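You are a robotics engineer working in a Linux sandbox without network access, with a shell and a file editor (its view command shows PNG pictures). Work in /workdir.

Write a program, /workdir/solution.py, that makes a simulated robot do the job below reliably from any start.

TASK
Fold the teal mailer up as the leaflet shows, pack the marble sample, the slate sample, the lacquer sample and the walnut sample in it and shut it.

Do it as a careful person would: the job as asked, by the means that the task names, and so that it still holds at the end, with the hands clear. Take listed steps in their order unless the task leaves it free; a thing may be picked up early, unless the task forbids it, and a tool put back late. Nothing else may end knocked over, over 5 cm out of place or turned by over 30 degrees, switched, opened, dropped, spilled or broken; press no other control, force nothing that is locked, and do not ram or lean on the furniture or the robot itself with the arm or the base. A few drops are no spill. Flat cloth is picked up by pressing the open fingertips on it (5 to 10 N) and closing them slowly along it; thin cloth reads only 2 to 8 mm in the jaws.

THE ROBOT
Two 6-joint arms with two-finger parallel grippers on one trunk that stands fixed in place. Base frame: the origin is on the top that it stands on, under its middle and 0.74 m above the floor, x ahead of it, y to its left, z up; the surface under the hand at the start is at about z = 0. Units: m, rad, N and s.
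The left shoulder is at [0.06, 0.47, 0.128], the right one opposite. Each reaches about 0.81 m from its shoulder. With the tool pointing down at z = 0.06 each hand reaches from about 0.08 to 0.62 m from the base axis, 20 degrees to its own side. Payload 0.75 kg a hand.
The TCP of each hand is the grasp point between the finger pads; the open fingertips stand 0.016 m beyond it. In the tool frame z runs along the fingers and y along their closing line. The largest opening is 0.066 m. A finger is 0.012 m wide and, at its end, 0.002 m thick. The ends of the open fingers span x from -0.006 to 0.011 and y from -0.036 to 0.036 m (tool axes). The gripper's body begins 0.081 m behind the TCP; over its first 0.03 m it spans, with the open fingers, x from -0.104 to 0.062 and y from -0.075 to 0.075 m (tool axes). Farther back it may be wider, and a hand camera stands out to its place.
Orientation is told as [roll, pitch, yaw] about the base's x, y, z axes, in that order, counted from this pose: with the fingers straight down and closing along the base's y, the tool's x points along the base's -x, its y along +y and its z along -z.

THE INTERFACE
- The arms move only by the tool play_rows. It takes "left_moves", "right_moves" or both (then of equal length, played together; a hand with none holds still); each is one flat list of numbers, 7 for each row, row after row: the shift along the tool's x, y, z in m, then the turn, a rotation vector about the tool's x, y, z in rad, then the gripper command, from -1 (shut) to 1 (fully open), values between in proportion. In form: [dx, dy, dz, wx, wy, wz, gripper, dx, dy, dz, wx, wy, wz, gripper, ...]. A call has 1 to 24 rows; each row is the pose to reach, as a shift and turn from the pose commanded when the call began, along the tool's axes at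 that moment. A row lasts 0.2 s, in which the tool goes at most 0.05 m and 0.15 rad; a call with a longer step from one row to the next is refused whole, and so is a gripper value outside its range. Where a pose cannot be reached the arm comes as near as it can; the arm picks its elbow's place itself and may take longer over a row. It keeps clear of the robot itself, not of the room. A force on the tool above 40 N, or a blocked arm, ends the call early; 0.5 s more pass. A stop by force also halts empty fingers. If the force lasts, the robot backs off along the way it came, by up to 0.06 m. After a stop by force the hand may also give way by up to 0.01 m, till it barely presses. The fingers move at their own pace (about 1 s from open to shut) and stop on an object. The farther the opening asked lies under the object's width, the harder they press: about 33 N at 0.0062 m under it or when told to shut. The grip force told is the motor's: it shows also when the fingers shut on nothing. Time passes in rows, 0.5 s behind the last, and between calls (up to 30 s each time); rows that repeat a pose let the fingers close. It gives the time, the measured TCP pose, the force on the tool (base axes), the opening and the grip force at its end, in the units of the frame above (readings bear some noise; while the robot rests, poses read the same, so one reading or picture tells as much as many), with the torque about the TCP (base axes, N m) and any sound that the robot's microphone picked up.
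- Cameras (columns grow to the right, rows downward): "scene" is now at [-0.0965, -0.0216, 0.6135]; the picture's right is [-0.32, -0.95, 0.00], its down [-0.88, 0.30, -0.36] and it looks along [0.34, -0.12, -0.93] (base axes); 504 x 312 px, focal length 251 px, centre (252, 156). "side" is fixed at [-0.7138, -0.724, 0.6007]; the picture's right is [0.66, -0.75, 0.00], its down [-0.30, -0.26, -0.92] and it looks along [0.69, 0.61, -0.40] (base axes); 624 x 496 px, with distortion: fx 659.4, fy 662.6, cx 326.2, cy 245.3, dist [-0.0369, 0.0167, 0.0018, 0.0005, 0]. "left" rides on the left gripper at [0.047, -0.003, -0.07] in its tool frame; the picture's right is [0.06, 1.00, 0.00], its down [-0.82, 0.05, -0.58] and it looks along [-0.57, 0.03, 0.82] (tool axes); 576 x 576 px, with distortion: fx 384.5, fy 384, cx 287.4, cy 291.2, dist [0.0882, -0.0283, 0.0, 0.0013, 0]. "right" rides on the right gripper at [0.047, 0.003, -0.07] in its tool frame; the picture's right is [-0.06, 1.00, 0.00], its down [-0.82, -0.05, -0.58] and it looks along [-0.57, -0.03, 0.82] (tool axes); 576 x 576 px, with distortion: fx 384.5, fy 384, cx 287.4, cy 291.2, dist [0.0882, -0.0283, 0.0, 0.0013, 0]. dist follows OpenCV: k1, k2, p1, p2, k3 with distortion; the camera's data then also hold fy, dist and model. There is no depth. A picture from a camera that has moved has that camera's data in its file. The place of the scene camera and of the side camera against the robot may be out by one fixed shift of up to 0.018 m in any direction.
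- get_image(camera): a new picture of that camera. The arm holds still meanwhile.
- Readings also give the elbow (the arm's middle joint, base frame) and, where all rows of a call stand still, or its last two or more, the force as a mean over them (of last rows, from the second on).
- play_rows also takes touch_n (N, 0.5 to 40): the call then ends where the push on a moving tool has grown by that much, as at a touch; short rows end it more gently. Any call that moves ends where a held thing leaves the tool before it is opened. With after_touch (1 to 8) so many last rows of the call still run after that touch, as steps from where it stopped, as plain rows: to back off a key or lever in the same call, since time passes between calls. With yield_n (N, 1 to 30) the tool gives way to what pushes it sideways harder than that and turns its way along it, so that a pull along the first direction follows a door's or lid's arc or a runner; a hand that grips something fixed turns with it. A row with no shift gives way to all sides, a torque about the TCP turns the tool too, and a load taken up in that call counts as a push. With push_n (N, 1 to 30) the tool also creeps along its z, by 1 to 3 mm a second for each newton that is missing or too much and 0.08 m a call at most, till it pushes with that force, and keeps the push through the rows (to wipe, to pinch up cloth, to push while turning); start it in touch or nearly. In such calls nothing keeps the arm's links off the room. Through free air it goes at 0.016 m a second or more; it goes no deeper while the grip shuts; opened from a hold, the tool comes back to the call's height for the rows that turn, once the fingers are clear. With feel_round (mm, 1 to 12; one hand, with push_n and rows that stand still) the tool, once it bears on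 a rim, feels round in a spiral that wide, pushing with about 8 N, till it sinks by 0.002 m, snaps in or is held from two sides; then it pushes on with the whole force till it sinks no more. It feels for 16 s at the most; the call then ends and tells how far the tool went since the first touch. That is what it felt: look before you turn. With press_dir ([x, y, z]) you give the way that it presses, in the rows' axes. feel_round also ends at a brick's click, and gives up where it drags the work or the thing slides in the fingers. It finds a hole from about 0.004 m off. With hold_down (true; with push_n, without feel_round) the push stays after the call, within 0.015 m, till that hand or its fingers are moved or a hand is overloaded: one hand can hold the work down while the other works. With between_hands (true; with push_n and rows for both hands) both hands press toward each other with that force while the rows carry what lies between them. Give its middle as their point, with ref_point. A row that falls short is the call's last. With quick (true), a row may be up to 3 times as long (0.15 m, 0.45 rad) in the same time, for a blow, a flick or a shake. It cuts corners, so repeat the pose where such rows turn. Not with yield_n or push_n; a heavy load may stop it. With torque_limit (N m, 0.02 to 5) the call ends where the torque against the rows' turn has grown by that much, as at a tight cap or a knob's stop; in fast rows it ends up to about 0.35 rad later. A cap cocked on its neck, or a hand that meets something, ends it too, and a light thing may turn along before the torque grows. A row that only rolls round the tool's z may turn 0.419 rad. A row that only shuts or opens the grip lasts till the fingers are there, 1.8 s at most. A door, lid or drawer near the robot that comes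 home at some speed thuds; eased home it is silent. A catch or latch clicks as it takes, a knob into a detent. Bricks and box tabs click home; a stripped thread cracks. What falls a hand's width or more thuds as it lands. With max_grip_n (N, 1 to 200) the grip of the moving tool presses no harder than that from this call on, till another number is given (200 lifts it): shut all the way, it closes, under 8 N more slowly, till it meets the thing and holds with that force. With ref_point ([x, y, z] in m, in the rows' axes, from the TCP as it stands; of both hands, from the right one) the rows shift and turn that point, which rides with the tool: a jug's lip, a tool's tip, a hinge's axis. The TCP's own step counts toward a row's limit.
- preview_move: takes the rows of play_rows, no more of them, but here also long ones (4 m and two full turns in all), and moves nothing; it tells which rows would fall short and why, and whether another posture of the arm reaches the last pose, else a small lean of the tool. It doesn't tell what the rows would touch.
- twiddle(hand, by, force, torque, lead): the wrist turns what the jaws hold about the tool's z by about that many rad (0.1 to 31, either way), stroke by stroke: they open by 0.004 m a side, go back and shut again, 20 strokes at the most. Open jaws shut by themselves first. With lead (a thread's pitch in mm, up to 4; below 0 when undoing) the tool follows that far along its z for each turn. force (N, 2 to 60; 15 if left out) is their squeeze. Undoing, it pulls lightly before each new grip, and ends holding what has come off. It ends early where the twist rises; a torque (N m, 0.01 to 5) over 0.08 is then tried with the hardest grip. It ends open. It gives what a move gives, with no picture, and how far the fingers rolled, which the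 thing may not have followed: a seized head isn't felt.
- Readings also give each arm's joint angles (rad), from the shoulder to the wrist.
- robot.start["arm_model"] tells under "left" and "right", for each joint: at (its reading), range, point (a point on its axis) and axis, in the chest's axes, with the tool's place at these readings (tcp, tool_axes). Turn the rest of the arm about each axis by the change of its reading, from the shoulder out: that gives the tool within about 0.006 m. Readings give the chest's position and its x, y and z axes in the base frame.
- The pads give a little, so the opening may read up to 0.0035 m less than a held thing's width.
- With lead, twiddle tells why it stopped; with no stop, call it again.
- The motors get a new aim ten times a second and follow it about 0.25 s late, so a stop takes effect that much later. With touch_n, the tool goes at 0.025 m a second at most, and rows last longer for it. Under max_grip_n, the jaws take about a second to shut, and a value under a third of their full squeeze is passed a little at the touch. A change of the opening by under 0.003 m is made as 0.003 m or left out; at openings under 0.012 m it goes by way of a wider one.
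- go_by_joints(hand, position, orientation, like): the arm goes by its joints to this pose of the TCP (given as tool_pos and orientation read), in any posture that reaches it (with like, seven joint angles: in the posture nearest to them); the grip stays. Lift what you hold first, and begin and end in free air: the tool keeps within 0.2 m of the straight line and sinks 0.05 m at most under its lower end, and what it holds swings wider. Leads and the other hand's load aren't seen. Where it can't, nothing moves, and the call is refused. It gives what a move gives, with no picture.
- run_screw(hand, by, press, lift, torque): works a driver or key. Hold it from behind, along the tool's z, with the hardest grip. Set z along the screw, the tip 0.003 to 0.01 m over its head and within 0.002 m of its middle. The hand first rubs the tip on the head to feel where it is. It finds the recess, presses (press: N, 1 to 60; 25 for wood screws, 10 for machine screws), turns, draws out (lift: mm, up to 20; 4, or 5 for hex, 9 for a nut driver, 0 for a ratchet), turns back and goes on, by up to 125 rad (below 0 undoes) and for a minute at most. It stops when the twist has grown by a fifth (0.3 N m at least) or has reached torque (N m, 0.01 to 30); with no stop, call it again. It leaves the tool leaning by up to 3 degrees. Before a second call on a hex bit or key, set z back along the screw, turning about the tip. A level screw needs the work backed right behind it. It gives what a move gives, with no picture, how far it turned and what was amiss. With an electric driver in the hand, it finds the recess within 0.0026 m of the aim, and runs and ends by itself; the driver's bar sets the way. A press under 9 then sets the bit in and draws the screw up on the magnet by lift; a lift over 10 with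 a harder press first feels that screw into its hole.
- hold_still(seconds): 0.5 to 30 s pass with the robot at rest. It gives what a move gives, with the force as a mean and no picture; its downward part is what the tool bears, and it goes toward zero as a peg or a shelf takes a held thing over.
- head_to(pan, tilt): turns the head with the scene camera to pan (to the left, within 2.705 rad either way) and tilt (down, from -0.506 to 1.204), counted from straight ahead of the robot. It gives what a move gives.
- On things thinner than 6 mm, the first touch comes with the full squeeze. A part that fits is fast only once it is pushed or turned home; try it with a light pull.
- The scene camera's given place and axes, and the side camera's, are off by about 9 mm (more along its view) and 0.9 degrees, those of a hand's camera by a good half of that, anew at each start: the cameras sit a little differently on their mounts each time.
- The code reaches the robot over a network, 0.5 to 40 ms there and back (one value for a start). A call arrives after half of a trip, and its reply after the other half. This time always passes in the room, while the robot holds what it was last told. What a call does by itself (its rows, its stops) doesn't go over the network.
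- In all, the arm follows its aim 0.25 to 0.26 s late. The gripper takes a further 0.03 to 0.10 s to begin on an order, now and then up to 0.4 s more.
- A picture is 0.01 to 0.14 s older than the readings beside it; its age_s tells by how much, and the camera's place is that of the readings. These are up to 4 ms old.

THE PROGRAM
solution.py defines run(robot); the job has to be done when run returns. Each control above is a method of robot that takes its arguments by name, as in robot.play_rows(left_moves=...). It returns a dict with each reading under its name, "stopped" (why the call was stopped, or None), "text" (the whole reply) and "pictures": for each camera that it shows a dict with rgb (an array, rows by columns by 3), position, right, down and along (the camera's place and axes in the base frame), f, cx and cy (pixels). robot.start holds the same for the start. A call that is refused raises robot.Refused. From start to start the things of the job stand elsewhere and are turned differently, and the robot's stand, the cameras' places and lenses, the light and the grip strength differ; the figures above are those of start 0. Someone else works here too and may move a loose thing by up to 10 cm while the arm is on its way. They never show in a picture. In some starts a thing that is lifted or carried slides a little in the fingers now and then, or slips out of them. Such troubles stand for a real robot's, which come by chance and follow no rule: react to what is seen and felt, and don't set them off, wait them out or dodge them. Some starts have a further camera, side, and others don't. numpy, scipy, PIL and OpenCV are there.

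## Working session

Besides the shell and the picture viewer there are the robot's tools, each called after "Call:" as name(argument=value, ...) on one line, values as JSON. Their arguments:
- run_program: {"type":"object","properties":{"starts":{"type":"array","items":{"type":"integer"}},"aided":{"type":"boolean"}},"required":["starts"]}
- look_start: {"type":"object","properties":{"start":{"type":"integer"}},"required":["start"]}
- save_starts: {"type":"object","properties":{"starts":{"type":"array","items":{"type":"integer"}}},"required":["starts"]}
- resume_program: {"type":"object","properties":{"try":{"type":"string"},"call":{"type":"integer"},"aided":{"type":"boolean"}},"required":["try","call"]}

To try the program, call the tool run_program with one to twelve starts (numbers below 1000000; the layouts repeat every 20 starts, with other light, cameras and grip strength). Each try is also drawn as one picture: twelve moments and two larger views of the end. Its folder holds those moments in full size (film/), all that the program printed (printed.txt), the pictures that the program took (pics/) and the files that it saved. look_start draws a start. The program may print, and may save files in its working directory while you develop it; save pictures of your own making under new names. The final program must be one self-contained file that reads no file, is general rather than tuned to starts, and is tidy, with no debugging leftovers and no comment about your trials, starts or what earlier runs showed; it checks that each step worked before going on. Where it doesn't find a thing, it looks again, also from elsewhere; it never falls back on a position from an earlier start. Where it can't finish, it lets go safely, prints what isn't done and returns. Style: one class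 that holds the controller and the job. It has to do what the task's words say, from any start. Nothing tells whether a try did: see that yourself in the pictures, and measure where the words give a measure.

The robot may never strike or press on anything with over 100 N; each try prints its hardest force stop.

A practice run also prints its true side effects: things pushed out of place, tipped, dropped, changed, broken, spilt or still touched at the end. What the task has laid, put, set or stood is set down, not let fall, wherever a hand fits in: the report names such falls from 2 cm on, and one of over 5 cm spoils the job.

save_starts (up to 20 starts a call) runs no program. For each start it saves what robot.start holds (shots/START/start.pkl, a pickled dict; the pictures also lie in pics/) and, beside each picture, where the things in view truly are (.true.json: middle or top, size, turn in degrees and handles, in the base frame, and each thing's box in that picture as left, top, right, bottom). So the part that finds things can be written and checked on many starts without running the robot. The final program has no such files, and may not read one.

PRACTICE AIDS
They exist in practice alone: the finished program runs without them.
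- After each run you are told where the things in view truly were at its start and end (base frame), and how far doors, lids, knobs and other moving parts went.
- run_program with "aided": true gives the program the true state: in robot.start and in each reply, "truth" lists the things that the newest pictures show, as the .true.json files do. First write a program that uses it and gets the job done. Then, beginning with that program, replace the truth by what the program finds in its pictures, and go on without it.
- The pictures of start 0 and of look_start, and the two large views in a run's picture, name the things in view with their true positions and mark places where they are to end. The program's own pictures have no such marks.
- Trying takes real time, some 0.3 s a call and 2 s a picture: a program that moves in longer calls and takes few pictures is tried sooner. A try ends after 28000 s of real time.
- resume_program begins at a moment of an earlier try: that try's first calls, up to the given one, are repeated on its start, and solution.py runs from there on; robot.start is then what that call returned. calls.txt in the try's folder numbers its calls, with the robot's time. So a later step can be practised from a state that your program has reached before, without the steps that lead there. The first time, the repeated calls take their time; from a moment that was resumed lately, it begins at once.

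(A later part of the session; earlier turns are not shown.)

```bash
cd /workdir/src; cat b_arms.py
```

```text
class MailerPacker:
    """Two-arm controller, tracker of the mailer's shape, and the job itself."""

    def __init__(self, robot):
        self.robot, self.last, self.arm = robot, robot.start, {}
        self.chance = np.random.default_rng(0)
        self.state = np.zeros(FOLDS.stop)
        spread = np.r_[[.025] * 12, ([.004] * 3 + [.012] * 3) * 2, [.012] * 3 + [.015] * 3, .1, .1, .5, [.005] * 16]
        self.doubt = np.diag(spread ** 2)
        self.box, self.angle = np.eye(4), dict.fromkeys(HINGES, 0.)
        self.holds, self.agreement, self.locked = dict.fromkeys(HANDS), {}, set()
        self.clicks, self.ground, self.carrying, self.fetching, self.filled = 0, 0., False, None, None
        self.packed, self.mirages, self.grasps = [], [], []
        chest = array(robot.start['chest position'])
        for h in HANDS:
            model = robot.start['arm_model'][h]
            home = pose(Rotation.from_matrix(array(model['tool_axes']).T).as_matrix(), model['tcp'] + chest)
            self.arm[h] = SimpleNamespace(
                zero=array(model['at'])[JOINTS], range=array(model['range'])[JOINTS], home=home,
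                point=array(model['point'])[JOINTS] + chest, axis=unit(array(model['axis'])[JOINTS]),
                aim=self.reading(h), opening=self.width(h), effort=1., lags=[])
            self.resync(h)
            self.arm[h].seen_at = self.arm[h].q

    # ------------------------------------------------------------------ kinematics

    def chain(self, h, q):
        """Tool pose, and a point and the axis of each joint, at joint angles q."""
        arm, frame, points, axes = self.arm[h], np.eye(4), np.empty((6, 3)), np.empty((6, 3))
        for i in range(6):
            points[i], axes[i] = at(frame, arm.point[i]), frame[:3, :3] @ arm.axis[i]
            frame = frame @ turn(arm.axis[i], q[i] - arm.zero[i], arm.point[i])
        return frame @ arm.home, points, axes

    def forward(self, h, q):
        return self.chain(h, q)[0]

    def jacobian(self, h, q):
        frame, points, axes = self.chain(h, q)
        return frame, twists(points - frame[:3, 3], axes).T

    def solve(self, h, goal, q):
        """Joint angles near q that reach a pose, and by how much they miss it."""
        weight = array([1, 1, 1, .2, .2, .2])
        for _ in range(40):
            frame, jacobian = self.jacobian(h, q)
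            error, jacobian = gap(frame, goal) * weight, jacobian * weight[:, None]
            if norm(error) < 3e-5:
                break
            step = jacobian.T @ np.linalg.solve(jacobian @ jacobian.T + 5e-5 * np.eye(6), error)
            q = np.clip(q + step * .4 / max(abs(step).max(), .4), *self.arm[h].range.T)
        return q, norm(error)

    def posture(self, h, goal):
        """Joint angles for a pose with the wrist not flipped, and by how much they miss it."""
        wrist = at(goal, -.2 * Z) - self.arm[h].point[0]
        waist = np.arctan2(wrist[1], wrist[0]) * self.arm[h].axis[0][2]
        found = [self.solve(h, goal, array([waist, .2, 1.9, 0, 1, roll])) for roll in (0, -2, 2)]
        return min(found, key=lambda one: one[1] * 1e3 + abs(one[0][3]) + (one[0][4] < 0))

    def reading(self, h):
        rotation = Rotation.from_euler('xyz', self.last[f'{h}_orientation']).as_matrix() @ np.diag([-1., 1, -1])
        return pose(rotation, self.last[f'{h}_tool_pos'])

    def motors(self, h):
        return self.solve(h, self.reading(h), array(self.last[f'{h}_joint angles'])[JOINTS])[0]

    def offset(self, h):
        return self.state[OFFSET[h]]

    def where(self, h):
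        """Where the tool truly is: the motors' reading corrected by the estimated joint offsets."""
        return self.forward(h, self.motors(h) + self.offset(h))

    def width(self, h):
        return self.last[f'{h}_grip_width']

    def felt(self, h):
        return norm(self.last[f'{h}_wrist_force'])

    # ------------------------------------------------------------------ motion

    def resync(self, h):
        arm = self.arm[h]
        arm.q, arm.goal, arm.load = self.motors(h), self.where(h), FREE
        arm.slack, arm.trim, arm.drag, arm.lead = np.zeros((4, 6))

    def command(self, h, goal, opening, load):
        """The pose to ask for so that the soft arm stands at the goal while it exerts the load."""
        arm = self.arm[h]
        arm.load = arm.load if load is None else array(load, float)
        arm.opening = arm.opening if opening is None else opening
        arm.effort = arm.effort if arm.load.any() else 1.
        true = self.solve(h, goal, arm.q + self.offset(h))[0]
        q = true - self.offset(h)
        arm.trim = arm.trim * np.exp(-abs(q - arm.q) / .03)
        arm.slack = np.clip(arm.slack + (q - arm.q) / .004, -1, 1)
        arm.q, arm.goal, arm.drag = q, goal, FRICTION * arm.slack
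        arm.drag[1] *= max(.15, norm((at(goal, -.2 * Z) - arm.point[1])[:2]) - .05)
        total, weights = np.zeros(6), np.full(6, .3)
        for near, valid, lag in arm.lags:
            weight = valid * (np.exp(-(q - near) ** 2 @ (1, 6, 3, 3, 2, .3) / .8) + .02)
            total, weights = total + weight * lag, weights + weight
        strain = self.jacobian(h, true)[1][:3].T @ arm.load * arm.effort / STIFFNESS
        arm.lead = arm.drag + total / weights + arm.trim + strain
        return self.forward(h, q + arm.lead)

    def play(self, **paths):
        """Move the hands together along paths of (pose, opening, load); None keeps an opening or a load."""
        for _ in range(6):
            rows, before = [], {h: self.arm[h].aim for h in paths}
            for index in range(max(map(len, paths.values()))):
                aims = {h: self.command(h, *path[min(index, len(path) - 1)]) for h, path in paths.items()}
                steps = array([gap(before[h], aims[h]) for h in paths])
                parts = 1 + int(max(norm(steps[:, :3], axis=1).max() / .048, norm(steps[:, 3:], axis=1).max() / .145))
                rows += [(index, {h: (blend(before[h], aims[h], share), self.arm[h].opening) for h in paths})
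                         for share in np.arange(1, parts + 1) / parts]
                before = aims
            while rows:
                batch = [row for _, row in rows[:21]]  # less than half a turn in a call
                done = self.send(batch)
                rows = rows[len(batch) if done is None else done:]
                if done is not None:
                    break
            if not rows:
                return
            paths = {h: paths.get(h, [(self.arm[h].goal, None, None)]) for h in HANDS}
            paths = {h: path[min(rows[0][0], len(path) - 1):] for h, path in paths.items()}
        raise RuntimeError('the arm is held up again and again')

    def send(self, rows):
        """Play rows of aims and openings in one call; if it ends early, tells how many rows are done with."""
        moves = {f'{h}_moves': [] for h in rows[0]}
        for row in rows:
            for h, (aim, opening) in row.items():
                step = gap(np.eye(4), inverse(self.arm[h].aim) @ aim)
                moves[f'{h}_moves'] += np.r_[step, np.clip(2 * opening / JAW - 1, -1, 1)].tolist()
        self.note(self.robot.play_rows(**moves), {h: aim for h, (aim, _) in rows[-1].items()})
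        if self.last['stopped']:
            return self.after_stop() - 1
        short = re.search(r'(left|right) hand out of reach.*?row (\d+).*?short by ([\d.]+) m', self.last['text'])
        if not short:
            return None
        for h in rows[0]:
            self.arm[h].aim = self.forward(h, self.motors(h) + self.arm[h].lead)
            self.anchor(h)
        self.require(float(short[3]) <= .008, f'the {short[1]} hand cannot get there')
        return int(short[2])

    def by_joints(self, h, q):
        """Go to these joint angles by a joint move."""
        arm = self.arm[h]
        arm.q = q - self.offset(h)
        aim = self.command(h, self.forward(h, q), None, None)
        orientation = Rotation.from_matrix(aim[:3, :3] * (-1, 1, -1)).as_euler('xyz')
        self.note(self.robot.go_by_joints(hand=h, position=aim[:3, 3].tolist(), orientation=orientation.tolist(),
                                          like=np.insert(arm.q + arm.lead, 2, 0).tolist()), {h: aim})
        self.require(not self.last['stopped'], self.last['stopped'])

    def anchor(self, h):
        """Make sure of the commanded pose by a joint move on the spot, if the robot allows one here."""
        with suppress(self.robot.Refused):
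            self.by_joints(h, self.motors(h) + self.offset(h))

    def after_stop(self):
        """Get ready to go on after a harmless stop, more gently if it was for force; tells the row it came in."""
        found = re.search(r'row (\d+) \((left|right) hand\): (the force|the held thing)', self.last['text'])
        self.require(found, self.last['stopped'])
        arm = self.arm[found[2]]
        if found[3] == 'the force':
            self.require(arm.load.any() and arm.effort > .3, f'the {found[2]} hand has run into something')
            arm.effort *= .6
        elif self.carrying:
            self.carrying = False
            raise RuntimeError('the sample has slipped out of the fingers')
        return int(found[1])

    def note(self, reply, aims=None):
        """Take in a reply; a stop makes the measured poses the commanded ones."""
        self.last = reply
        self.clicks += sum(line.count('click') for line in reply['text'].splitlines() if line.startswith('heard'))
        for h, arm in self.arm.items():
            if reply['stopped']:
                arm.aim, arm.q = self.reading(h), self.motors(h)
            elif aims and h in aims:
                arm.aim = aims[h]

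    def wait(self, seconds):
        self.note(self.robot.hold_still(seconds=seconds))

    def go(self, h, goal, opening=None, load=None, step=.035, repeat=0, learn=True):
        """Move in a straight line; in free air this also learns how the joints lag here."""
        arm, before = self.arm[h], self.motors(h)
        way = gap(arm.goal, goal)
        count = max(1, int(np.ceil(max(norm(way[:3]) / step, norm(way[3:]) / min(.11, step * 8)))))
        shares = np.minimum(np.arange(1, count + repeat + 1) / count, 1)
        self.play(**{h: [(blend(arm.goal, goal, share), opening, load) for share in shares]})
        q = self.motors(h)
        lag = arm.q + arm.lead - q - arm.drag
        if learn and not arm.load.any() and abs(lag).max() < .06:
            moved = (abs(q - before) > .004) & ((q - before) * arm.slack > 0)
            arm.lags = arm.lags[-60:] + [(q, moved | (FRICTION == 0), lag)]

    def arrived(self, h):
        return norm(gap(self.where(h), self.arm[h].goal)[:3]) < .0012

    def reach(self, h, goal, **how):
        """Go to a pose in free air and trim away what the joints' friction leaves over."""
        arm = self.arm[h]
        self.go(h, goal, **how)
        for _ in range(3):
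            if self.arrived(h):
                break
            error = arm.q - self.motors(h)
            overshot = (error * arm.slack < 0) & (abs(error) > .002) & (FRICTION > 0)
            arm.slack = np.where(overshot, np.sign(error), arm.slack)
            trailing = (error * arm.slack > 0) | (FRICTION == 0)
            arm.trim = np.where(overshot, 0, arm.trim + .8 * error * trailing)
            self.play(**{h: [(arm.goal, None, None)]})

    def insist(self, h):
        """Push on against a springy thing until the hand is where it should be."""
        arm = self.arm[h]
        for _ in range(3):
            if self.arrived(h):
                break
            arm.trim = arm.trim + .9 * (arm.q - self.motors(h))
            self.play(**{h: [(arm.goal, None, None)]})

    def move_by(self, h, vector, **how):
        """Shift a hand along the mailer's axes and stop pushing."""
        self.go(h, shift(self.box[:3, :3] @ vector) @ self.arm[h].goal, load=FREE, learn=False, **how)

    def draw_back(self, h, distance, **how):
        self.go(h, self.arm[h].goal @ shift(-distance * Z), load=FREE, learn=False, **how)

    def jaws(self, h, opening):
        self.go(h, self.arm[h].goal, opening, repeat=3, learn=False)

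    def let_go(self, h, opening=.04, back=.06):
        self.draw_back(h, 0)
        self.jaws(h, opening)
        self.draw_back(h, back)

    def lean_on(self, h, force):
        """Press down where the hand stands, as hard as asked but short of the robot's force stop."""
        arm, load = self.arm[h], min(force, 6)
        arm.q, arm.goal, arm.trim = self.motors(h), self.where(h), np.zeros(6)
        arm.slack = -np.tanh(self.jacobian(h, arm.q + self.offset(h))[1][2] / .02)
        while True:
            self.play(**{h: [(arm.goal, None, -load * Z)]})
            if load >= force or self.felt(h) > 29:
                return
            load = min(force, load + 6, load + (33 - self.felt(h)) / 1.3)

    def bear(self, h, goal, force):
        """Come down on a surface and press on it; tells how much higher than thought it is."""
        self.reach(h, shift(.012 * Z) @ goal)
        self.go(h, shift(-.001 * Z) @ goal, load=-6 * Z, step=.005)
        height = self.where(h)[2, 3] - goal[2, 3]
        self.lean_on(h, force)
        return height

    # ------------------------------------------------------------------ routes through free air

    def body(self, h, q, opening):
        """Centres and radii of balls that cover the hand and the forearm."""
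        (frame, joints, _), balls = self.chain(h, q), hand_balls(opening)
        forearm = np.linspace(at(frame, -.2 * Z), joints[2], 8)
        return np.r_[at(frame, balls[:, :3]), forearm], np.r_[balls[:, 3], [.04] * 8]

    def clearance(self, h, table=0.):
        """A function that tells how much room an arm has from the mailer, the room, the robot and its limits."""
        frames, other = array(list(unfold(self.box, self.angle).values())), self.arm[OTHER[h]]
        others, sizes = self.body(OTHER[h], other.q + self.offset(OTHER[h]), other.opening)
        foot = self.arm[h].point[0]

        def room(q, opening):
            points, radii = self.body(h, q, opening)
            x, y, z = points.T
            local = in_panel_frames(frames, points)
            mailer = np.hypot(beside_panels(local).clip(0), local[..., 2] - CARD / 2).min(0)
            clutter = z - table - .06 * (abs(y - .2) > .32)
            mast = to_segment(points, 0 * Z, array([-.1, 0, .6])) - .05
            leaflet = np.max([.39 + .35 * z - x, z - .27, abs(y - .13) - .33], 0)
            from_foot = np.hypot(x - foot[0], y - foot[1])
            own_base = np.maximum(from_foot - .07, z - .16) + (np.arange(len(z)) >= len(z) - 6)
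            other_arm = (norm(points[:, None] - others, axis=2) - sizes).min(1) - .01
            nearest = np.min([mailer, clutter, mast, leaflet, own_base, other_arm], 0) - radii
            limits = .2 * min(2.75 - q[2], q[2] - .2, q[4] - .1, 2.2 - q[4], 3.05 - abs(q[5]))
            ceiling = .18 - z[0] if self.carrying else 1  # what may slip is carried low
            return min(nearest.min(), limits, ceiling, from_foot[-8] - .12)
        return room

    def may_reach(self, h, goal):
        """Ask the robot whether a hand can come down to a pose, with some room to spare toward the arm's foot."""
        arm = self.arm[h]
        nearer = shift(.015 * unit((arm.point[0] - goal[:3, 3]) * (1, 1, 0))) @ goal
        above, there = (self.posture(h, nearer @ shift(-behind * Z))[0] - self.offset(h) for behind in (.09, 0))
        rows = array([np.r_[gap(np.eye(4), inverse(arm.aim) @ self.forward(h, q)), 1]
                      for q in (*np.linspace(arm.q, above, 13), there)])
        for before, after in zip(rows[:, 3:6], rows[1:, 3:6]):
            after -= 2 * np.pi * unit(after) if before @ after < -1 else 0  # on past half a turn
        return 'fall short' not in self.robot.preview_move(**{f'{h}_moves': rows.ravel().tolist()})['text']

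    def travel(self, h, goal, opening=0.):
        """Go to a pose by a joint-space route that keeps clear of everything."""
        arm, room, width = self.arm[h], self.clearance(h), max(opening, self.arm[h].opening)
        start = (arm.q if abs(arm.q - self.motors(h)).max() < .2 else self.motors(h)) + self.offset(h)
        end, miss = self.posture(h, goal)
        self.require(miss < .01, f'the {h} hand cannot reach that far')
        low, high = arm.range.T
        first, last = room(start, width), room(end, width)

        def route(vias):
            knots = [start, *np.clip(vias, low + .1, high - .1), end]
            return np.concatenate([np.linspace(a, b, 2 + int(max(abs(b - a) * PACE)))[1:]
                                   for a, b in zip(knots, knots[1:])])

        def crowding(vias):
            path = route(vias)
            gained = np.arange(len(path)) * .008
            wanted = np.minimum(first + gained + .008, last + gained[::-1]).clip(max=.03)
            return ((wanted - [room(q, width) for q in path]).clip(0) ** 2).sum() * 1e4, .01 * len(path)

        by_joint = np.linspace(start, end, 4)[1:3]
        line = np.linspace(self.forward(h, start), goal, 4)[1:3, :3, 3] + .03 * Z
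        by_line = array([self.solve(h, pose(self.forward(h, q)[:3, :3], xyz), q)[0] for q, xyz in zip(by_joint, line)])
        best = min(by_joint, by_line, key=lambda vias: sum(crowding(vias)))
        least = crowding(best)
        for _ in range(400):
            if least[0] < .15:
                break
            spread = array([.25, .25, .25, .4, .3, .6]) * self.chance.random()
            stray = self.chance.normal(0, spread, (self.chance.integers(1, 3), 6))
            if sum(cost := crowding(best + stray)) < sum(least):
                best, least = best + stray, cost
        self.routed(h, least, first, last)  # dev
        self.require(least[0] < 50, f'the {h} hand finds no clear way')
        # With the wrist nearly straight a pose leaves the joints open, so up to there they are named.
        path, arm.load = route(best), FREE
        straight = np.nonzero(np.r_[start[4], path[:-1, 4]] < .2)[0]
        if straight.size:
            for q in path[straight[-1] % 3:straight[-1] + 1:3]:
                self.by_joints(h, q)
            path = path[straight[-1]:]
        self.play(**{h: [(self.forward(h, q), opening, FREE) for q in path]})
```

```bash
cd /workdir/src; cat c_eyes.py e_run.py dev.py
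```

```text
    # ------------------------------------------------------------------ seeing

    def picture(self, camera):
        return self.robot.get_image(camera=camera)['pictures'][camera]

    def snap(self, camera):
        """Take a picture, undistort it and find its teal edges."""
        shot = self.picture(camera)
        f, centre = shot['f'], array([shot['cx'], shot['cy']])
        lens = array([[f, 0, centre[0]], [0, shot.get('fy', f), centre[1]], [0, 0, 1]])
        ideal = array([[f, 0, centre[0]], [0, f, centre[1]], [0, 0, 1]])
        rgb = cv2.undistort(np.float32(shot['rgb']), lens, array(shot.get('dist', [0.] * 5)), None, ideal)
        axes = Rotation.from_matrix(np.c_[shot['right'], shot['down'], shot['along']]).as_matrix()
        view = SimpleNamespace(camera=camera, f=f, centre=centre, mount=pose(axes, shot['position']), q=None,
                               rgb=cv2.GaussianBlur(rgb, (0, 0), .5 if camera == 'scene' else 1.))
        if camera in HANDS:
            view.q, view.mount = self.motors(camera), inverse(self.reading(camera)) @ view.mount
        view.clear = self.clear_of_robot(view)
        pixels, outward = teal_edges(view.rgb)
        keep = sample(view.clear, pixels) > .5
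        view.edges = cKDTree(np.r_[np.c_[pixels, 25 * outward][keep], [[1e4, 0, 25, 0]]])
        view.teal = np.where(tealness(view.rgb) > .3, 1, -1. * (view.rgb.max(2) > 100)).astype(np.float32)
        return view

    def camera_pose(self, view, state):
        error = state[MOUNT[view.camera]]
        mount = view.mount @ pose(spin(error[3:]), error[:3])
        return mount if view.q is None else self.forward(view.camera, view.q + state[OFFSET[view.camera]]) @ mount

    def clear_of_robot(self, view):
        """Mask of the pixels that neither a hand nor a forearm covers."""
        clear, camera = np.float32(view.rgb.max(2) > 0), self.camera_pose(view, self.state)
        clear = cv2.erode(clear, np.ones((7, 7)), borderValue=0)
        for h in HANDS:
            if h == view.camera:
                for side in (1, -1):
                    corners = [(x, side * (self.width(h) * 500 + y), z) for x, y, z in
                               ((-4, -1, 18), (12, -1, 18), (-26, 26, -46), (30, 26, -46), (30, 0, -46))]
                    pixels = project(view, camera, at(self.where(h), mm(*corners)))[0].clip(-3000, 3000)
                    cv2.fillConvexPoly(clear, cv2.convexHull(np.int32(np.r_[pixels, pixels + (side * 200, 600)])), 0)
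                continue
            centres, radii = self.body(h, self.motors(h) + self.offset(h), self.width(h))
            for pixel, depth, radius in zip(*project(view, camera, centres), radii):
                if depth > radius:
                    cv2.circle(clear, np.int32(pixel).tolist(), int(.85 * view.f * radius / depth), 0, -1)
        return clear

    @staticmethod
    def shape(state):
        """The mailer's pose and hinge angles in a state."""
        x, y, yaw = state[PLACE]
        return place(x, y, deg(yaw)), dict(zip(HINGES, deg(state[FOLDS])))

    @staticmethod
    def rim_in(view, camera, frames, chosen):
        """Where rim points show: their place, the way across the edge, and the width of cut card seen there."""
        panel = frames[RIM.panel[chosen]]
        point = (panel[:, :3, :3] @ RIM.point[chosen, :, None])[..., 0] + panel[:, :3, 3]
        outward = (panel[:, :3, :3] @ RIM.outward[chosen, :, None])[..., 0]
        ray = unit(point - camera[:3, 3])
        face = -panel[:, :3, 2] * np.sign(dot(ray, panel[:, :3, 2]))[:, None]
        across = unit(np.cross(ray, np.cross(face, outward)) + 1e-9)
        point = point + CARD / 2 * np.where(RIM.cut[chosen, None], face, across)
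        pixels, depth = project(view, camera, point)
        return point, across, pixels, depth, -dot(ray, outward) * RIM.cut[chosen] * CARD * view.f / depth

    def visible(self, view, camera, frames):
        """The rim points at which this view should show a teal edge."""
        point, across, pixels, depth, cut_width = self.rim_in(view, camera, frames, slice(None))
        shown = np.nonzero((sample(view.clear, pixels) > .5) & (depth > .03))[0]
        point, depth, own, eye = point[shown], depth[shown], RIM.panel[shown], camera[:3, 3]
        hidden = first_hit(frames, eye, point, own) < 1 - .002 / depth
        behind = first_hit(frames, eye, point + across[shown] * (.003 + 2 * depth / view.f)[:, None], own)
        return shown[~hidden & ((behind == np.inf) | (cut_width[shown] > .7) & (behind > 1 + .004 / depth))]

    def compare(self, view, state, frames, chosen):
        """Distances of rim points from the nearest like edges, and how the state would change them, in metres."""
        camera = self.camera_pose(view, state)
        point, across, pixels, depth, _ = self.rim_in(view, camera, frames, chosen)
        step = project(view, camera, point + 1e-4 * across)[0] - pixels
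        sideways = np.cross(across, point - camera[:3, 3])
        along = unit(project(view, camera, point + 1e-4 * unit(sideways))[0] - pixels)
        normal = unit(step - along * dot(step, along)[:, None])
        scale = 1e-4 / dot(step, normal)
        nearest = view.edges.data[view.edges.query(np.c_[pixels, 25 * normal])[1]]
        error = dot(nearest[:, :2] - pixels, normal) * scale
        apart = np.maximum(abs(error), (norm(nearest[:, :2] - pixels, axis=1) - 2) * scale)
        apart[dot(nearest[:, 2:], normal) < 21] = 1
        effect, change = np.c_[across, np.cross(point, across)], np.zeros((len(point), len(state)))
        change[:, PLACE] = np.c_[across[:, :2], effect @ twists(frames[:1, :3, 3], [Z])[0]]
        hinges = array([(at(frame, panel.hinge), frame[:3, :3] @ panel.axis)
                        for frame, panel in zip(frames, PANELS.values())])[1:]
        change[:, FOLDS] = effect @ twists(hinges[:, 0], hinges[:, 1]).T * RIM.moved_by[chosen]
        axes = camera[:3, :3].T
        change[:, MOUNT[view.camera]] = -np.c_[across @ axes.T, effect @ twists(camera[:3, 3], axes).T]
        if view.q is not None:
            change[:, OFFSET[view.camera]] = -effect @ twists(*self.chain(view.camera, view.q)[1:]).T
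        return SimpleNamespace(error=error, apart=apart, change=change, noise=np.hypot(.0005, .45 * scale),
                               known=abs(sample(view.teal, pixels + 4 * normal)))

    def fit(self, views, state, reach):
        """Fit the model to the views from a first guess, matching edges ever more strictly."""
        certainty = np.linalg.inv(self.doubt)
        for round_, share in enumerate(reach * array([1, .8, .55, .35, .2, .1, .05, .02, 0, 0])):
            frames = array(list(unfold(*self.shape(state)).values()))
            if round_ % 4 == 0:
                chosen = [self.visible(view, self.camera_pose(view, state), frames) for view in views]
            information, pull, score, agreement = certainty.copy(), certainty @ (self.state - state), 0, {}
            for view, points in zip(views, chosen):
                seen, trust = self.compare(view, state, frames, points), .12 if view.q is None else .3
                variance = seen.noise ** 2 + share ** 2 * dot(seen.change @ self.doubt, seen.change)
                weight = trust / variance * np.exp(-seen.apart ** 2 / (8 * variance))
                # Each picture may also be a little off as a whole.
                wobble = seen.change[:, MOUNT[view.camera]] * ([.0005] * 3 + [.002] * 3)
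                spare = np.linalg.solve(np.eye(6) + wobble.T * weight @ wobble, wobble.T * weight)
                weighed = seen.change.T * weight - seen.change.T * weight @ wobble @ spare
                information += weighed @ seen.change
                pull += weighed @ seen.error
                matched = np.exp(-(seen.apart / (2 * seen.noise)) ** 2)
                score += trust * (matched - .3 * np.maximum(seen.known, matched)).sum() * 2
                agreement[view.camera] = (matched.sum() + 1) / (np.maximum(seen.known, matched).sum() + 2)
            state = state + np.linalg.solve(information, pull)
        score -= (state - self.state) @ certainty @ (state - self.state) / 2
        return SimpleNamespace(state=state, information=information, score=score, agreement=agreement)

    def search(self, view, spread):
        """Find the mailer, in its present shape, as the pose that best covers the teal in the scene picture."""
        camera, frames = self.camera_pose(view, self.state), array(list(unfold(self.box, self.angle).values()))
        point, across = self.rim_in(view, camera, frames, slice(None))[:2]
        outline = first_hit(frames, camera[:3, 3], point + .008 * across, RIM.panel) == np.inf
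        inside = at(inverse(self.box), point - .008 * across)[::4]
        outside = at(inverse(self.box), point + .008 * across)[outline][::2]
        teal, best = cv2.GaussianBlur(view.teal, (0, 0), 2), self.state[None, PLACE]

        def cover(poses, points):
            flat = (points[:, 0] + 1j * points[:, 1]) * np.exp(1j * poses[:, 2:]) + poses[:, :1] + 1j * poses[:, 1:2]
            placed = np.dstack([flat.real, flat.imag, np.broadcast_to(points[:, 2], flat.shape)])
            return sample(teal, project(view, camera, placed)[0]).mean(1)

        for share in (1, .3, .15, .07, .03):
            poses = np.r_[best, np.resize(best, (3000, 3)) + self.chance.uniform(-1, 1, (3000, 3)) * spread * share]
            best = poses[np.argsort(.6 * cover(poses, outside) - cover(poses, inside))[:20]]
        return best[0]

    def suppose(self, index, value, spread):
        self.state[index] = value
        self.doubt[index, :] = self.doubt[:, index] = 0
        self.doubt[index, index] = spread ** 2

    def expect(self, name, angle, spread):
        """Tell the tracker roughly where a flap that has been worked on now stands."""
        self.suppose(FOLDS.start + HINGES.index(name), rad(angle), rad(spread))
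        self.angle[name] = angle

    def lock(self, name, angle):
        """Tell the tracker that a flap can move no more."""
        self.expect(name, angle, 1)
        self.locked.add(name)

    def expect_box(self, box, spread):
        for index, value in enumerate(gap(np.eye(4), box)[[0, 1, 5]]):
            self.suppose(PLACE.start + index, value, spread * (1, 1, 7)[index])
        self.box = box

    def look(self, *hands, drift=.003):
        """Update the mailer's pose and shape, and the arms' calibration, from the scene and these hands' cameras."""
        self.absorb([self.snap(camera) for camera in ('scene', *hands)], drift)

    def absorb(self, views, drift):
        growth = np.zeros(len(self.state))
        growth[PLACE] = (drift * array([1, 1, 7])) ** 2
        growth[FOLDS] = [(drift * (12 if abs(self.angle[name]) > 4 else 3)) ** 2 * (name not in self.locked)
                         for name in HINGES]
        for view in views:
            if view.q is not None:
                arm = self.arm[view.camera]
                growth[OFFSET[view.camera]] = (abs(view.q - arm.seen_at) + .05) * mm(1, 1, 1.5, 3, 3, 3) ** 2
                arm.seen_at = view.q
        self.doubt += np.diag(growth)
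        fits = [self.fit(views, self.state, 1)]
        loose = np.diag(self.doubt)[FOLDS].max() > rad(6) ** 2
        if loose or min(fits[0].agreement.values()) < .55:
            guesses = self.chance.multivariate_normal(self.state, self.doubt, 10)
            fits += [self.fit(views, guess, .6) for guess in guesses]
        best = max(fits, key=lambda one: one.score)
        if best.agreement.get('scene', 1) < .45:
            kept = self.state.copy(), self.doubt.copy()
            x, y, yaw = self.search(views[0], (.15, .15, .8))
            self.expect_box(place(x, y, deg(yaw)), .008)
            moved = self.fit(views, self.state, 1)
            best = moved if moved.score > best.score + 3 else best
            self.state, self.doubt = kept
        self.fitted(views, best)  # dev
        self.state, self.doubt, self.agreement = best.state, np.linalg.inv(best.information), best.agreement
        self.doubt = (self.doubt + self.doubt.T) / 2
        self.box, self.angle = self.shape(self.state)
        for h in HANDS:
            self.arm[h].goal = self.forward(h, self.arm[h].q + self.offset(h))

    # ------------------------------------------------------------------ the job

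    def withdraw(self):
        """Set down or let go of whatever the hands have, and draw them back from it."""
        for h in HANDS:
            self.resync(h)
        if self.carrying:
            self.carrying = False
            here = self.where('right')
            self.go('right', shift((.012 - at(here, TIP)[2]) * Z) @ here, step=.01, learn=False)
        for h in sorted(HANDS, key=lambda hand: self.holds[hand] is not None):
            self.holds[h] = None
            if at(self.where(h), TIP)[2] < .19 or norm(gap(self.where(h), self.box)[:2]) < .15:
                self.let_go(h, min(JAW, self.width(h) + .02), .06)

    def regroup(self, hinges):
        """After a mishap, get clear and see afresh how the flaps that were worked on stand."""
        self.withdraw()
        for name in set(hinges) - self.locked:
            self.expect(name, (self.angle[name] + 45) / 2, 30)
        self.look(*HANDS, drift=.008)
        for h in HANDS:
            self.park(h)
            self.anchor(h)
        self.look()
        self.require(self.agreement['scene'] > .4, 'the mailer is not to be seen')

    def attempt(self, words, step, arguments=(), hinges=()):
        for count in range(4):
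            try:
                if count:
                    self.regroup(hinges)
                step(*arguments)
                return True
            except Exception as trouble:
                print(f'Trying to {words}: {trouble}.')
                self.troubled(trouble)  # dev
        return False

    def finish(self):
        self.withdraw()
        for h in HANDS:
            self.park(h)

    def steps(self):
        """What is to be done: its words, the method, its arguments, and the hinges that it moves."""
        yield 'find the mailer', self.find_mailer
        for h in HANDS:
            yield f'calibrate the {h} arm', self.calibrate, [h]
        yield 'raise the back wall', self.raise_back_wall, [], ['back wall', 'right back ear']
        yield 'raise the front wall', self.raise_front_wall, [], ['front wall']
        for h in ('right', 'left'):
            yield f'fold in the {h} ears', self.fold_ears, [h], [f'{h} back ear', f'{h} front ear']
            yield f'fold the {h} wall', self.fold_side, [h], [f'{h} outer wall', f'{h} wall top', f'{h} inner wall']
        yield 'bring the mailer to the samples', self.make_room
        for name in SAMPLES:
            yield f'pack the {name} sample', self.pack, [name]
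        for h in HANDS:
            yield f'fold in the {h} lid wing', self.fold_wing, [h], [f'{h} lid wing']
        yield 'crease the tuck flap', self.crease_tuck, [], ['tuck flap']
        yield 'shut the lid', self.shut_lid, [], ['lid', 'tuck flap']

    def do_job(self):
        waiting = list(self.steps())
        while waiting and self.attempt(*waiting[0]):
            waiting.pop(0)
        self.attempt('take the hands away', self.finish)
        undone = '; '.join(step[0] for step in waiting)
        print(f'Not done: {undone}.' if undone else 'The mailer is packed and shut.')


import builtins, pickle, os, sys, time, traceback
np.set_printoptions(precision=1, suppress=True, linewidth=200)
_log = open('log.txt', 'w'); _looks = open('looks.pkl', 'wb')
def print(*a): builtins.print(*a, file=_log, flush=True)
def short(n): return ''.join(w[:2] if w in ('wall', 'wing') else w[0] for w in n.split())
def true_box(T, ang):
    m = T['teal mailer']; F = unfold(np.eye(4), ang); P = [((0, 0), m['centre'])]
    for n, p in PANELS.items():
        t = T.get('teal mailer ' + n)
        if t and 'ear' not in n and 'wing' not in n and (p.parent == 'floor' or p.parent in ang and abs(ang[p.parent]) < 1 and abs(ang.get(PANELS[p.parent].parent, 0)) < 1 and abs(ang.get('back wall', 9)) < 1): P.append((at(F[n], p.hinge)[:2], t['pivot']))
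    a = array([complex(*p[0]) for p in P]); b = array([complex(*p[1][:2]) for p in P])
    r = ((b - b.mean()) * np.conj(a - a.mean())).sum() + .001 * np.exp(1j * rad(m['yaw'] + 90)); r /= abs(r); o = b.mean() - r * a.mean()
    return place(o.real, o.imag, deg(np.angle(r)))
EXTRA = dict(ground=0., locked=set(), fetching=None, filled=None, mirages=[], grasps=[])
class Dev(MailerPacker):
    VERBOSE = False
    def __init__(s, robot, resume=None):
        s.n = 0; s.T = {}; s.shots = []; s.fresh = {}; s.shown = {}
        if resume: s.__dict__.update(EXTRA); s.__dict__.update(pickle.load(open('/workdir/runs/%s/state_%s.pkl' % resume, 'rb'))); s.robot = robot; [setattr(a, 'effort', 1.) for a in s.arm.values() if not hasattr(a, 'effort')]
        else: MailerPacker.__init__(s, robot)
    def troubled(s, e):
        if type(e) is not RuntimeError: print('CRASH', traceback.format_exc())
    def note(s, reply, aims=None):
        s.n += 1; MailerPacker.note(s, reply, aims)
        if 'out of reach' in reply['text']: print('  RAW', reply['text'][reply['text'].index('out of reach'):][:400].replace('\n', ' / '))
        for l in reply['text'].split('\n'):
            if re.search('^heard|stopped|short by', l): print('  !!', s.n, s.who(), l.replace('; the commanded pose is now the measured one', '').replace('out of reach, approached as far as the arm can', 'short')[:150])
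    def picture(s, c):
        reply = s.robot.get_image(camera=c); s.n += 1; p = reply['pictures'][c]
        s.fresh.update({t['name']: t for t in reply.get('truth', [])})
        s.shots.append((s.n, c, {k: v for k, v in p.items() if k != 'rgb'}, {k: v for k, v in s.last.items() if k not in ('pictures', 'truth', 'text', 'arm_model')}))
        return p
    def may_reach(s, h, goal): s.n += 1; return MailerPacker.may_reach(s, h, goal)
    def who(s):
        f = sys._getframe(1); names = []
        while f:
            n = f.f_code.co_name
            if n not in ('who', 'note', 'send', 'play', 'look', 'absorb', 'fitted', 'go', 'dwelt', 'routed', 'run', 'attempt', 'do_job', 'go_on', '<lambda>', 'travel') and f.f_globals is globals(): names.append(n)
            f = f.f_back
        return '<'.join(names[:2])
    def routed(s, h, least, first, last):
        if least[0] > .5 or s.VERBOSE: print('  route', s.who(), h, 'cost %.1f ends %.0f %.0f' % (least[0], first * 1000, last * 1000))
    def hand(s, h):
        T = s.where(h); e = gap(s.arm[h].goal, T)
        return '%s tip %s err %s F %.0f w %.1f' % (h[0], at(inverse(s.box), at(T, TIP)) * 1000, s.box[:3, :3].T @ e[:3] * 1000, norm(s.last[h + '_wrist_force']), s.width(h) * 1000)
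    def truth(s):
        T, s.fresh = s.fresh, {}; s.T.update(T)
        ang = {n[12:]: t['now'] for n, t in T.items() if 'now' in t and n.startswith('teal mailer')}
        return T, ang, true_box(T, ang) if 'teal mailer' in T else None
    def dwelt(s, h, tag):
        if not s.VERBOSE: return print('  at', s.n, tag, s.hand(h))
        for c in ('scene', h): s.picture(c)
        s.shots = []; T, ang, B = s.truth(); ch = {short(n): a for n, a in ang.items() if abs(a - s.shown.get(n, 0)) > 2}; s.shown.update(ang)
        print('  at', s.n, tag, s.hand(h), ch, 'box', B is not None and gap(s.box, B)[[0, 1, 5]] * (1000, 1000, 57.3))
    def absorb(s, views, drift):
        prior = dict(state=s.state.copy(), doubt=s.doubt.copy(), angle=dict(s.angle), box=s.box, seen={h: s.arm[h].seen_at for h in HANDS}, drift=drift); t0 = time.process_time()
        MailerPacker.absorb(s, views, drift)
        T, ang, B = s.truth()
        pickle.dump(dict(prior=prior, shots=s.shots[-len(views):], truth=(ang, B), who=s.who(), post=s.state.copy(), n=s.n), _looks); _looks.flush(); s.shots = []
        e = gap(B, s.box)[[0, 1, 5]] * (1000, 1000, 57.3) if B is not None else '?'
        ch = ' '.join('%s %.0f(%+.0f)' % (short(n), a, s.angle[n] - a) for n, a in ang.items() if abs(a - s.shown.get(n, 0)) > 3 or abs(s.angle[n] - a) > 5)
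        s.shown.update({n: a for n, a in ang.items() if abs(a - s.shown.get(n, 0)) > 3}); tilt = T.get('teal mailer', {}).get('tilt')
        print('L', s.n, s.who(), (s.state[PLACE] * (1000, 1000, 57.3)).round().astype(int), 'e', e, ' '.join('%s%.0f' % (c[0], 100 * a) for c, a in s.agreement.items()), ch, 'TILT %s' % tilt if tilt else '')
    def fitted(s, views, best): pass
    def sighted(s, view, found):
        T, s.fresh = s.fresh, {}; s.T.update(T); s.shots = []; out = ''
        S = {n: t for n, t in s.T.items() if n.endswith('sample')}
        for b in sorted(found, key=lambda b: -b.score)[:5]:
            n = min(S, key=lambda n: norm(b.middle[:2] - S[n]['centre'][:2])) if S else None; e = (b.middle[:2] - S[n]['centre'][:2]) * 1000 if S else array([99, 99])
            out += ' %s%.0f (%.0f %.0f y%.0f)' % (n[0], b.score * 100, *e, (b.yaw - S[n]['yaw'] + 90) % 180 - 90) if norm(e) < 30 else ' ?%.0f' % (b.score * 100)
        print('B', s.n, view.camera, out)
    def counted(s, filled):
        print('  filled %.2f' % (filled.sum() / 125), ' '.join('%s%s t%s' % (n[0], (at(inverse(s.box), t['centre']) * 1000).round(), t['tilt']) for n, t in s.T.items() if n.endswith('sample') and norm(at(inverse(s.box), t['centre'])) < .11))
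    def bear(s, h, goal, force):
        z = MailerPacker.bear(s, h, goal, force); print('  bear', s.who(), 'z %.1f' % (z * 1000), s.hand(h)); return z
    def mark(s, name):
        s.wait(.5)
        d = {k: v for k, v in s.__dict__.items() if k not in ('robot', 'steps', 'finish')}; d['last'] = {k: v for k, v in s.last.items() if k != 'pictures'}
        pickle.dump(d, open('state_%s.pkl' % name, 'wb')); print('MARK', name, 'call', s.n, 't', s.last['time_s'])
    def attempt(s, words, step, *rest):
        ok = MailerPacker.attempt(s, words, step, *rest); s.mark(re.sub(r'\W+', '_', words)); return ok
    def go_on(s, first='', last=None):
        steps = list(s.steps()); i = [first in w[0] for w in steps].index(True); j = [last in w[0] for w in steps].index(True) + 1 if last else 99
        s.steps = lambda: steps[i:j]
        if last: s.finish = lambda: 0
        try: s.do_job()
        except Exception: print('CRASH', traceback.format_exc())
```

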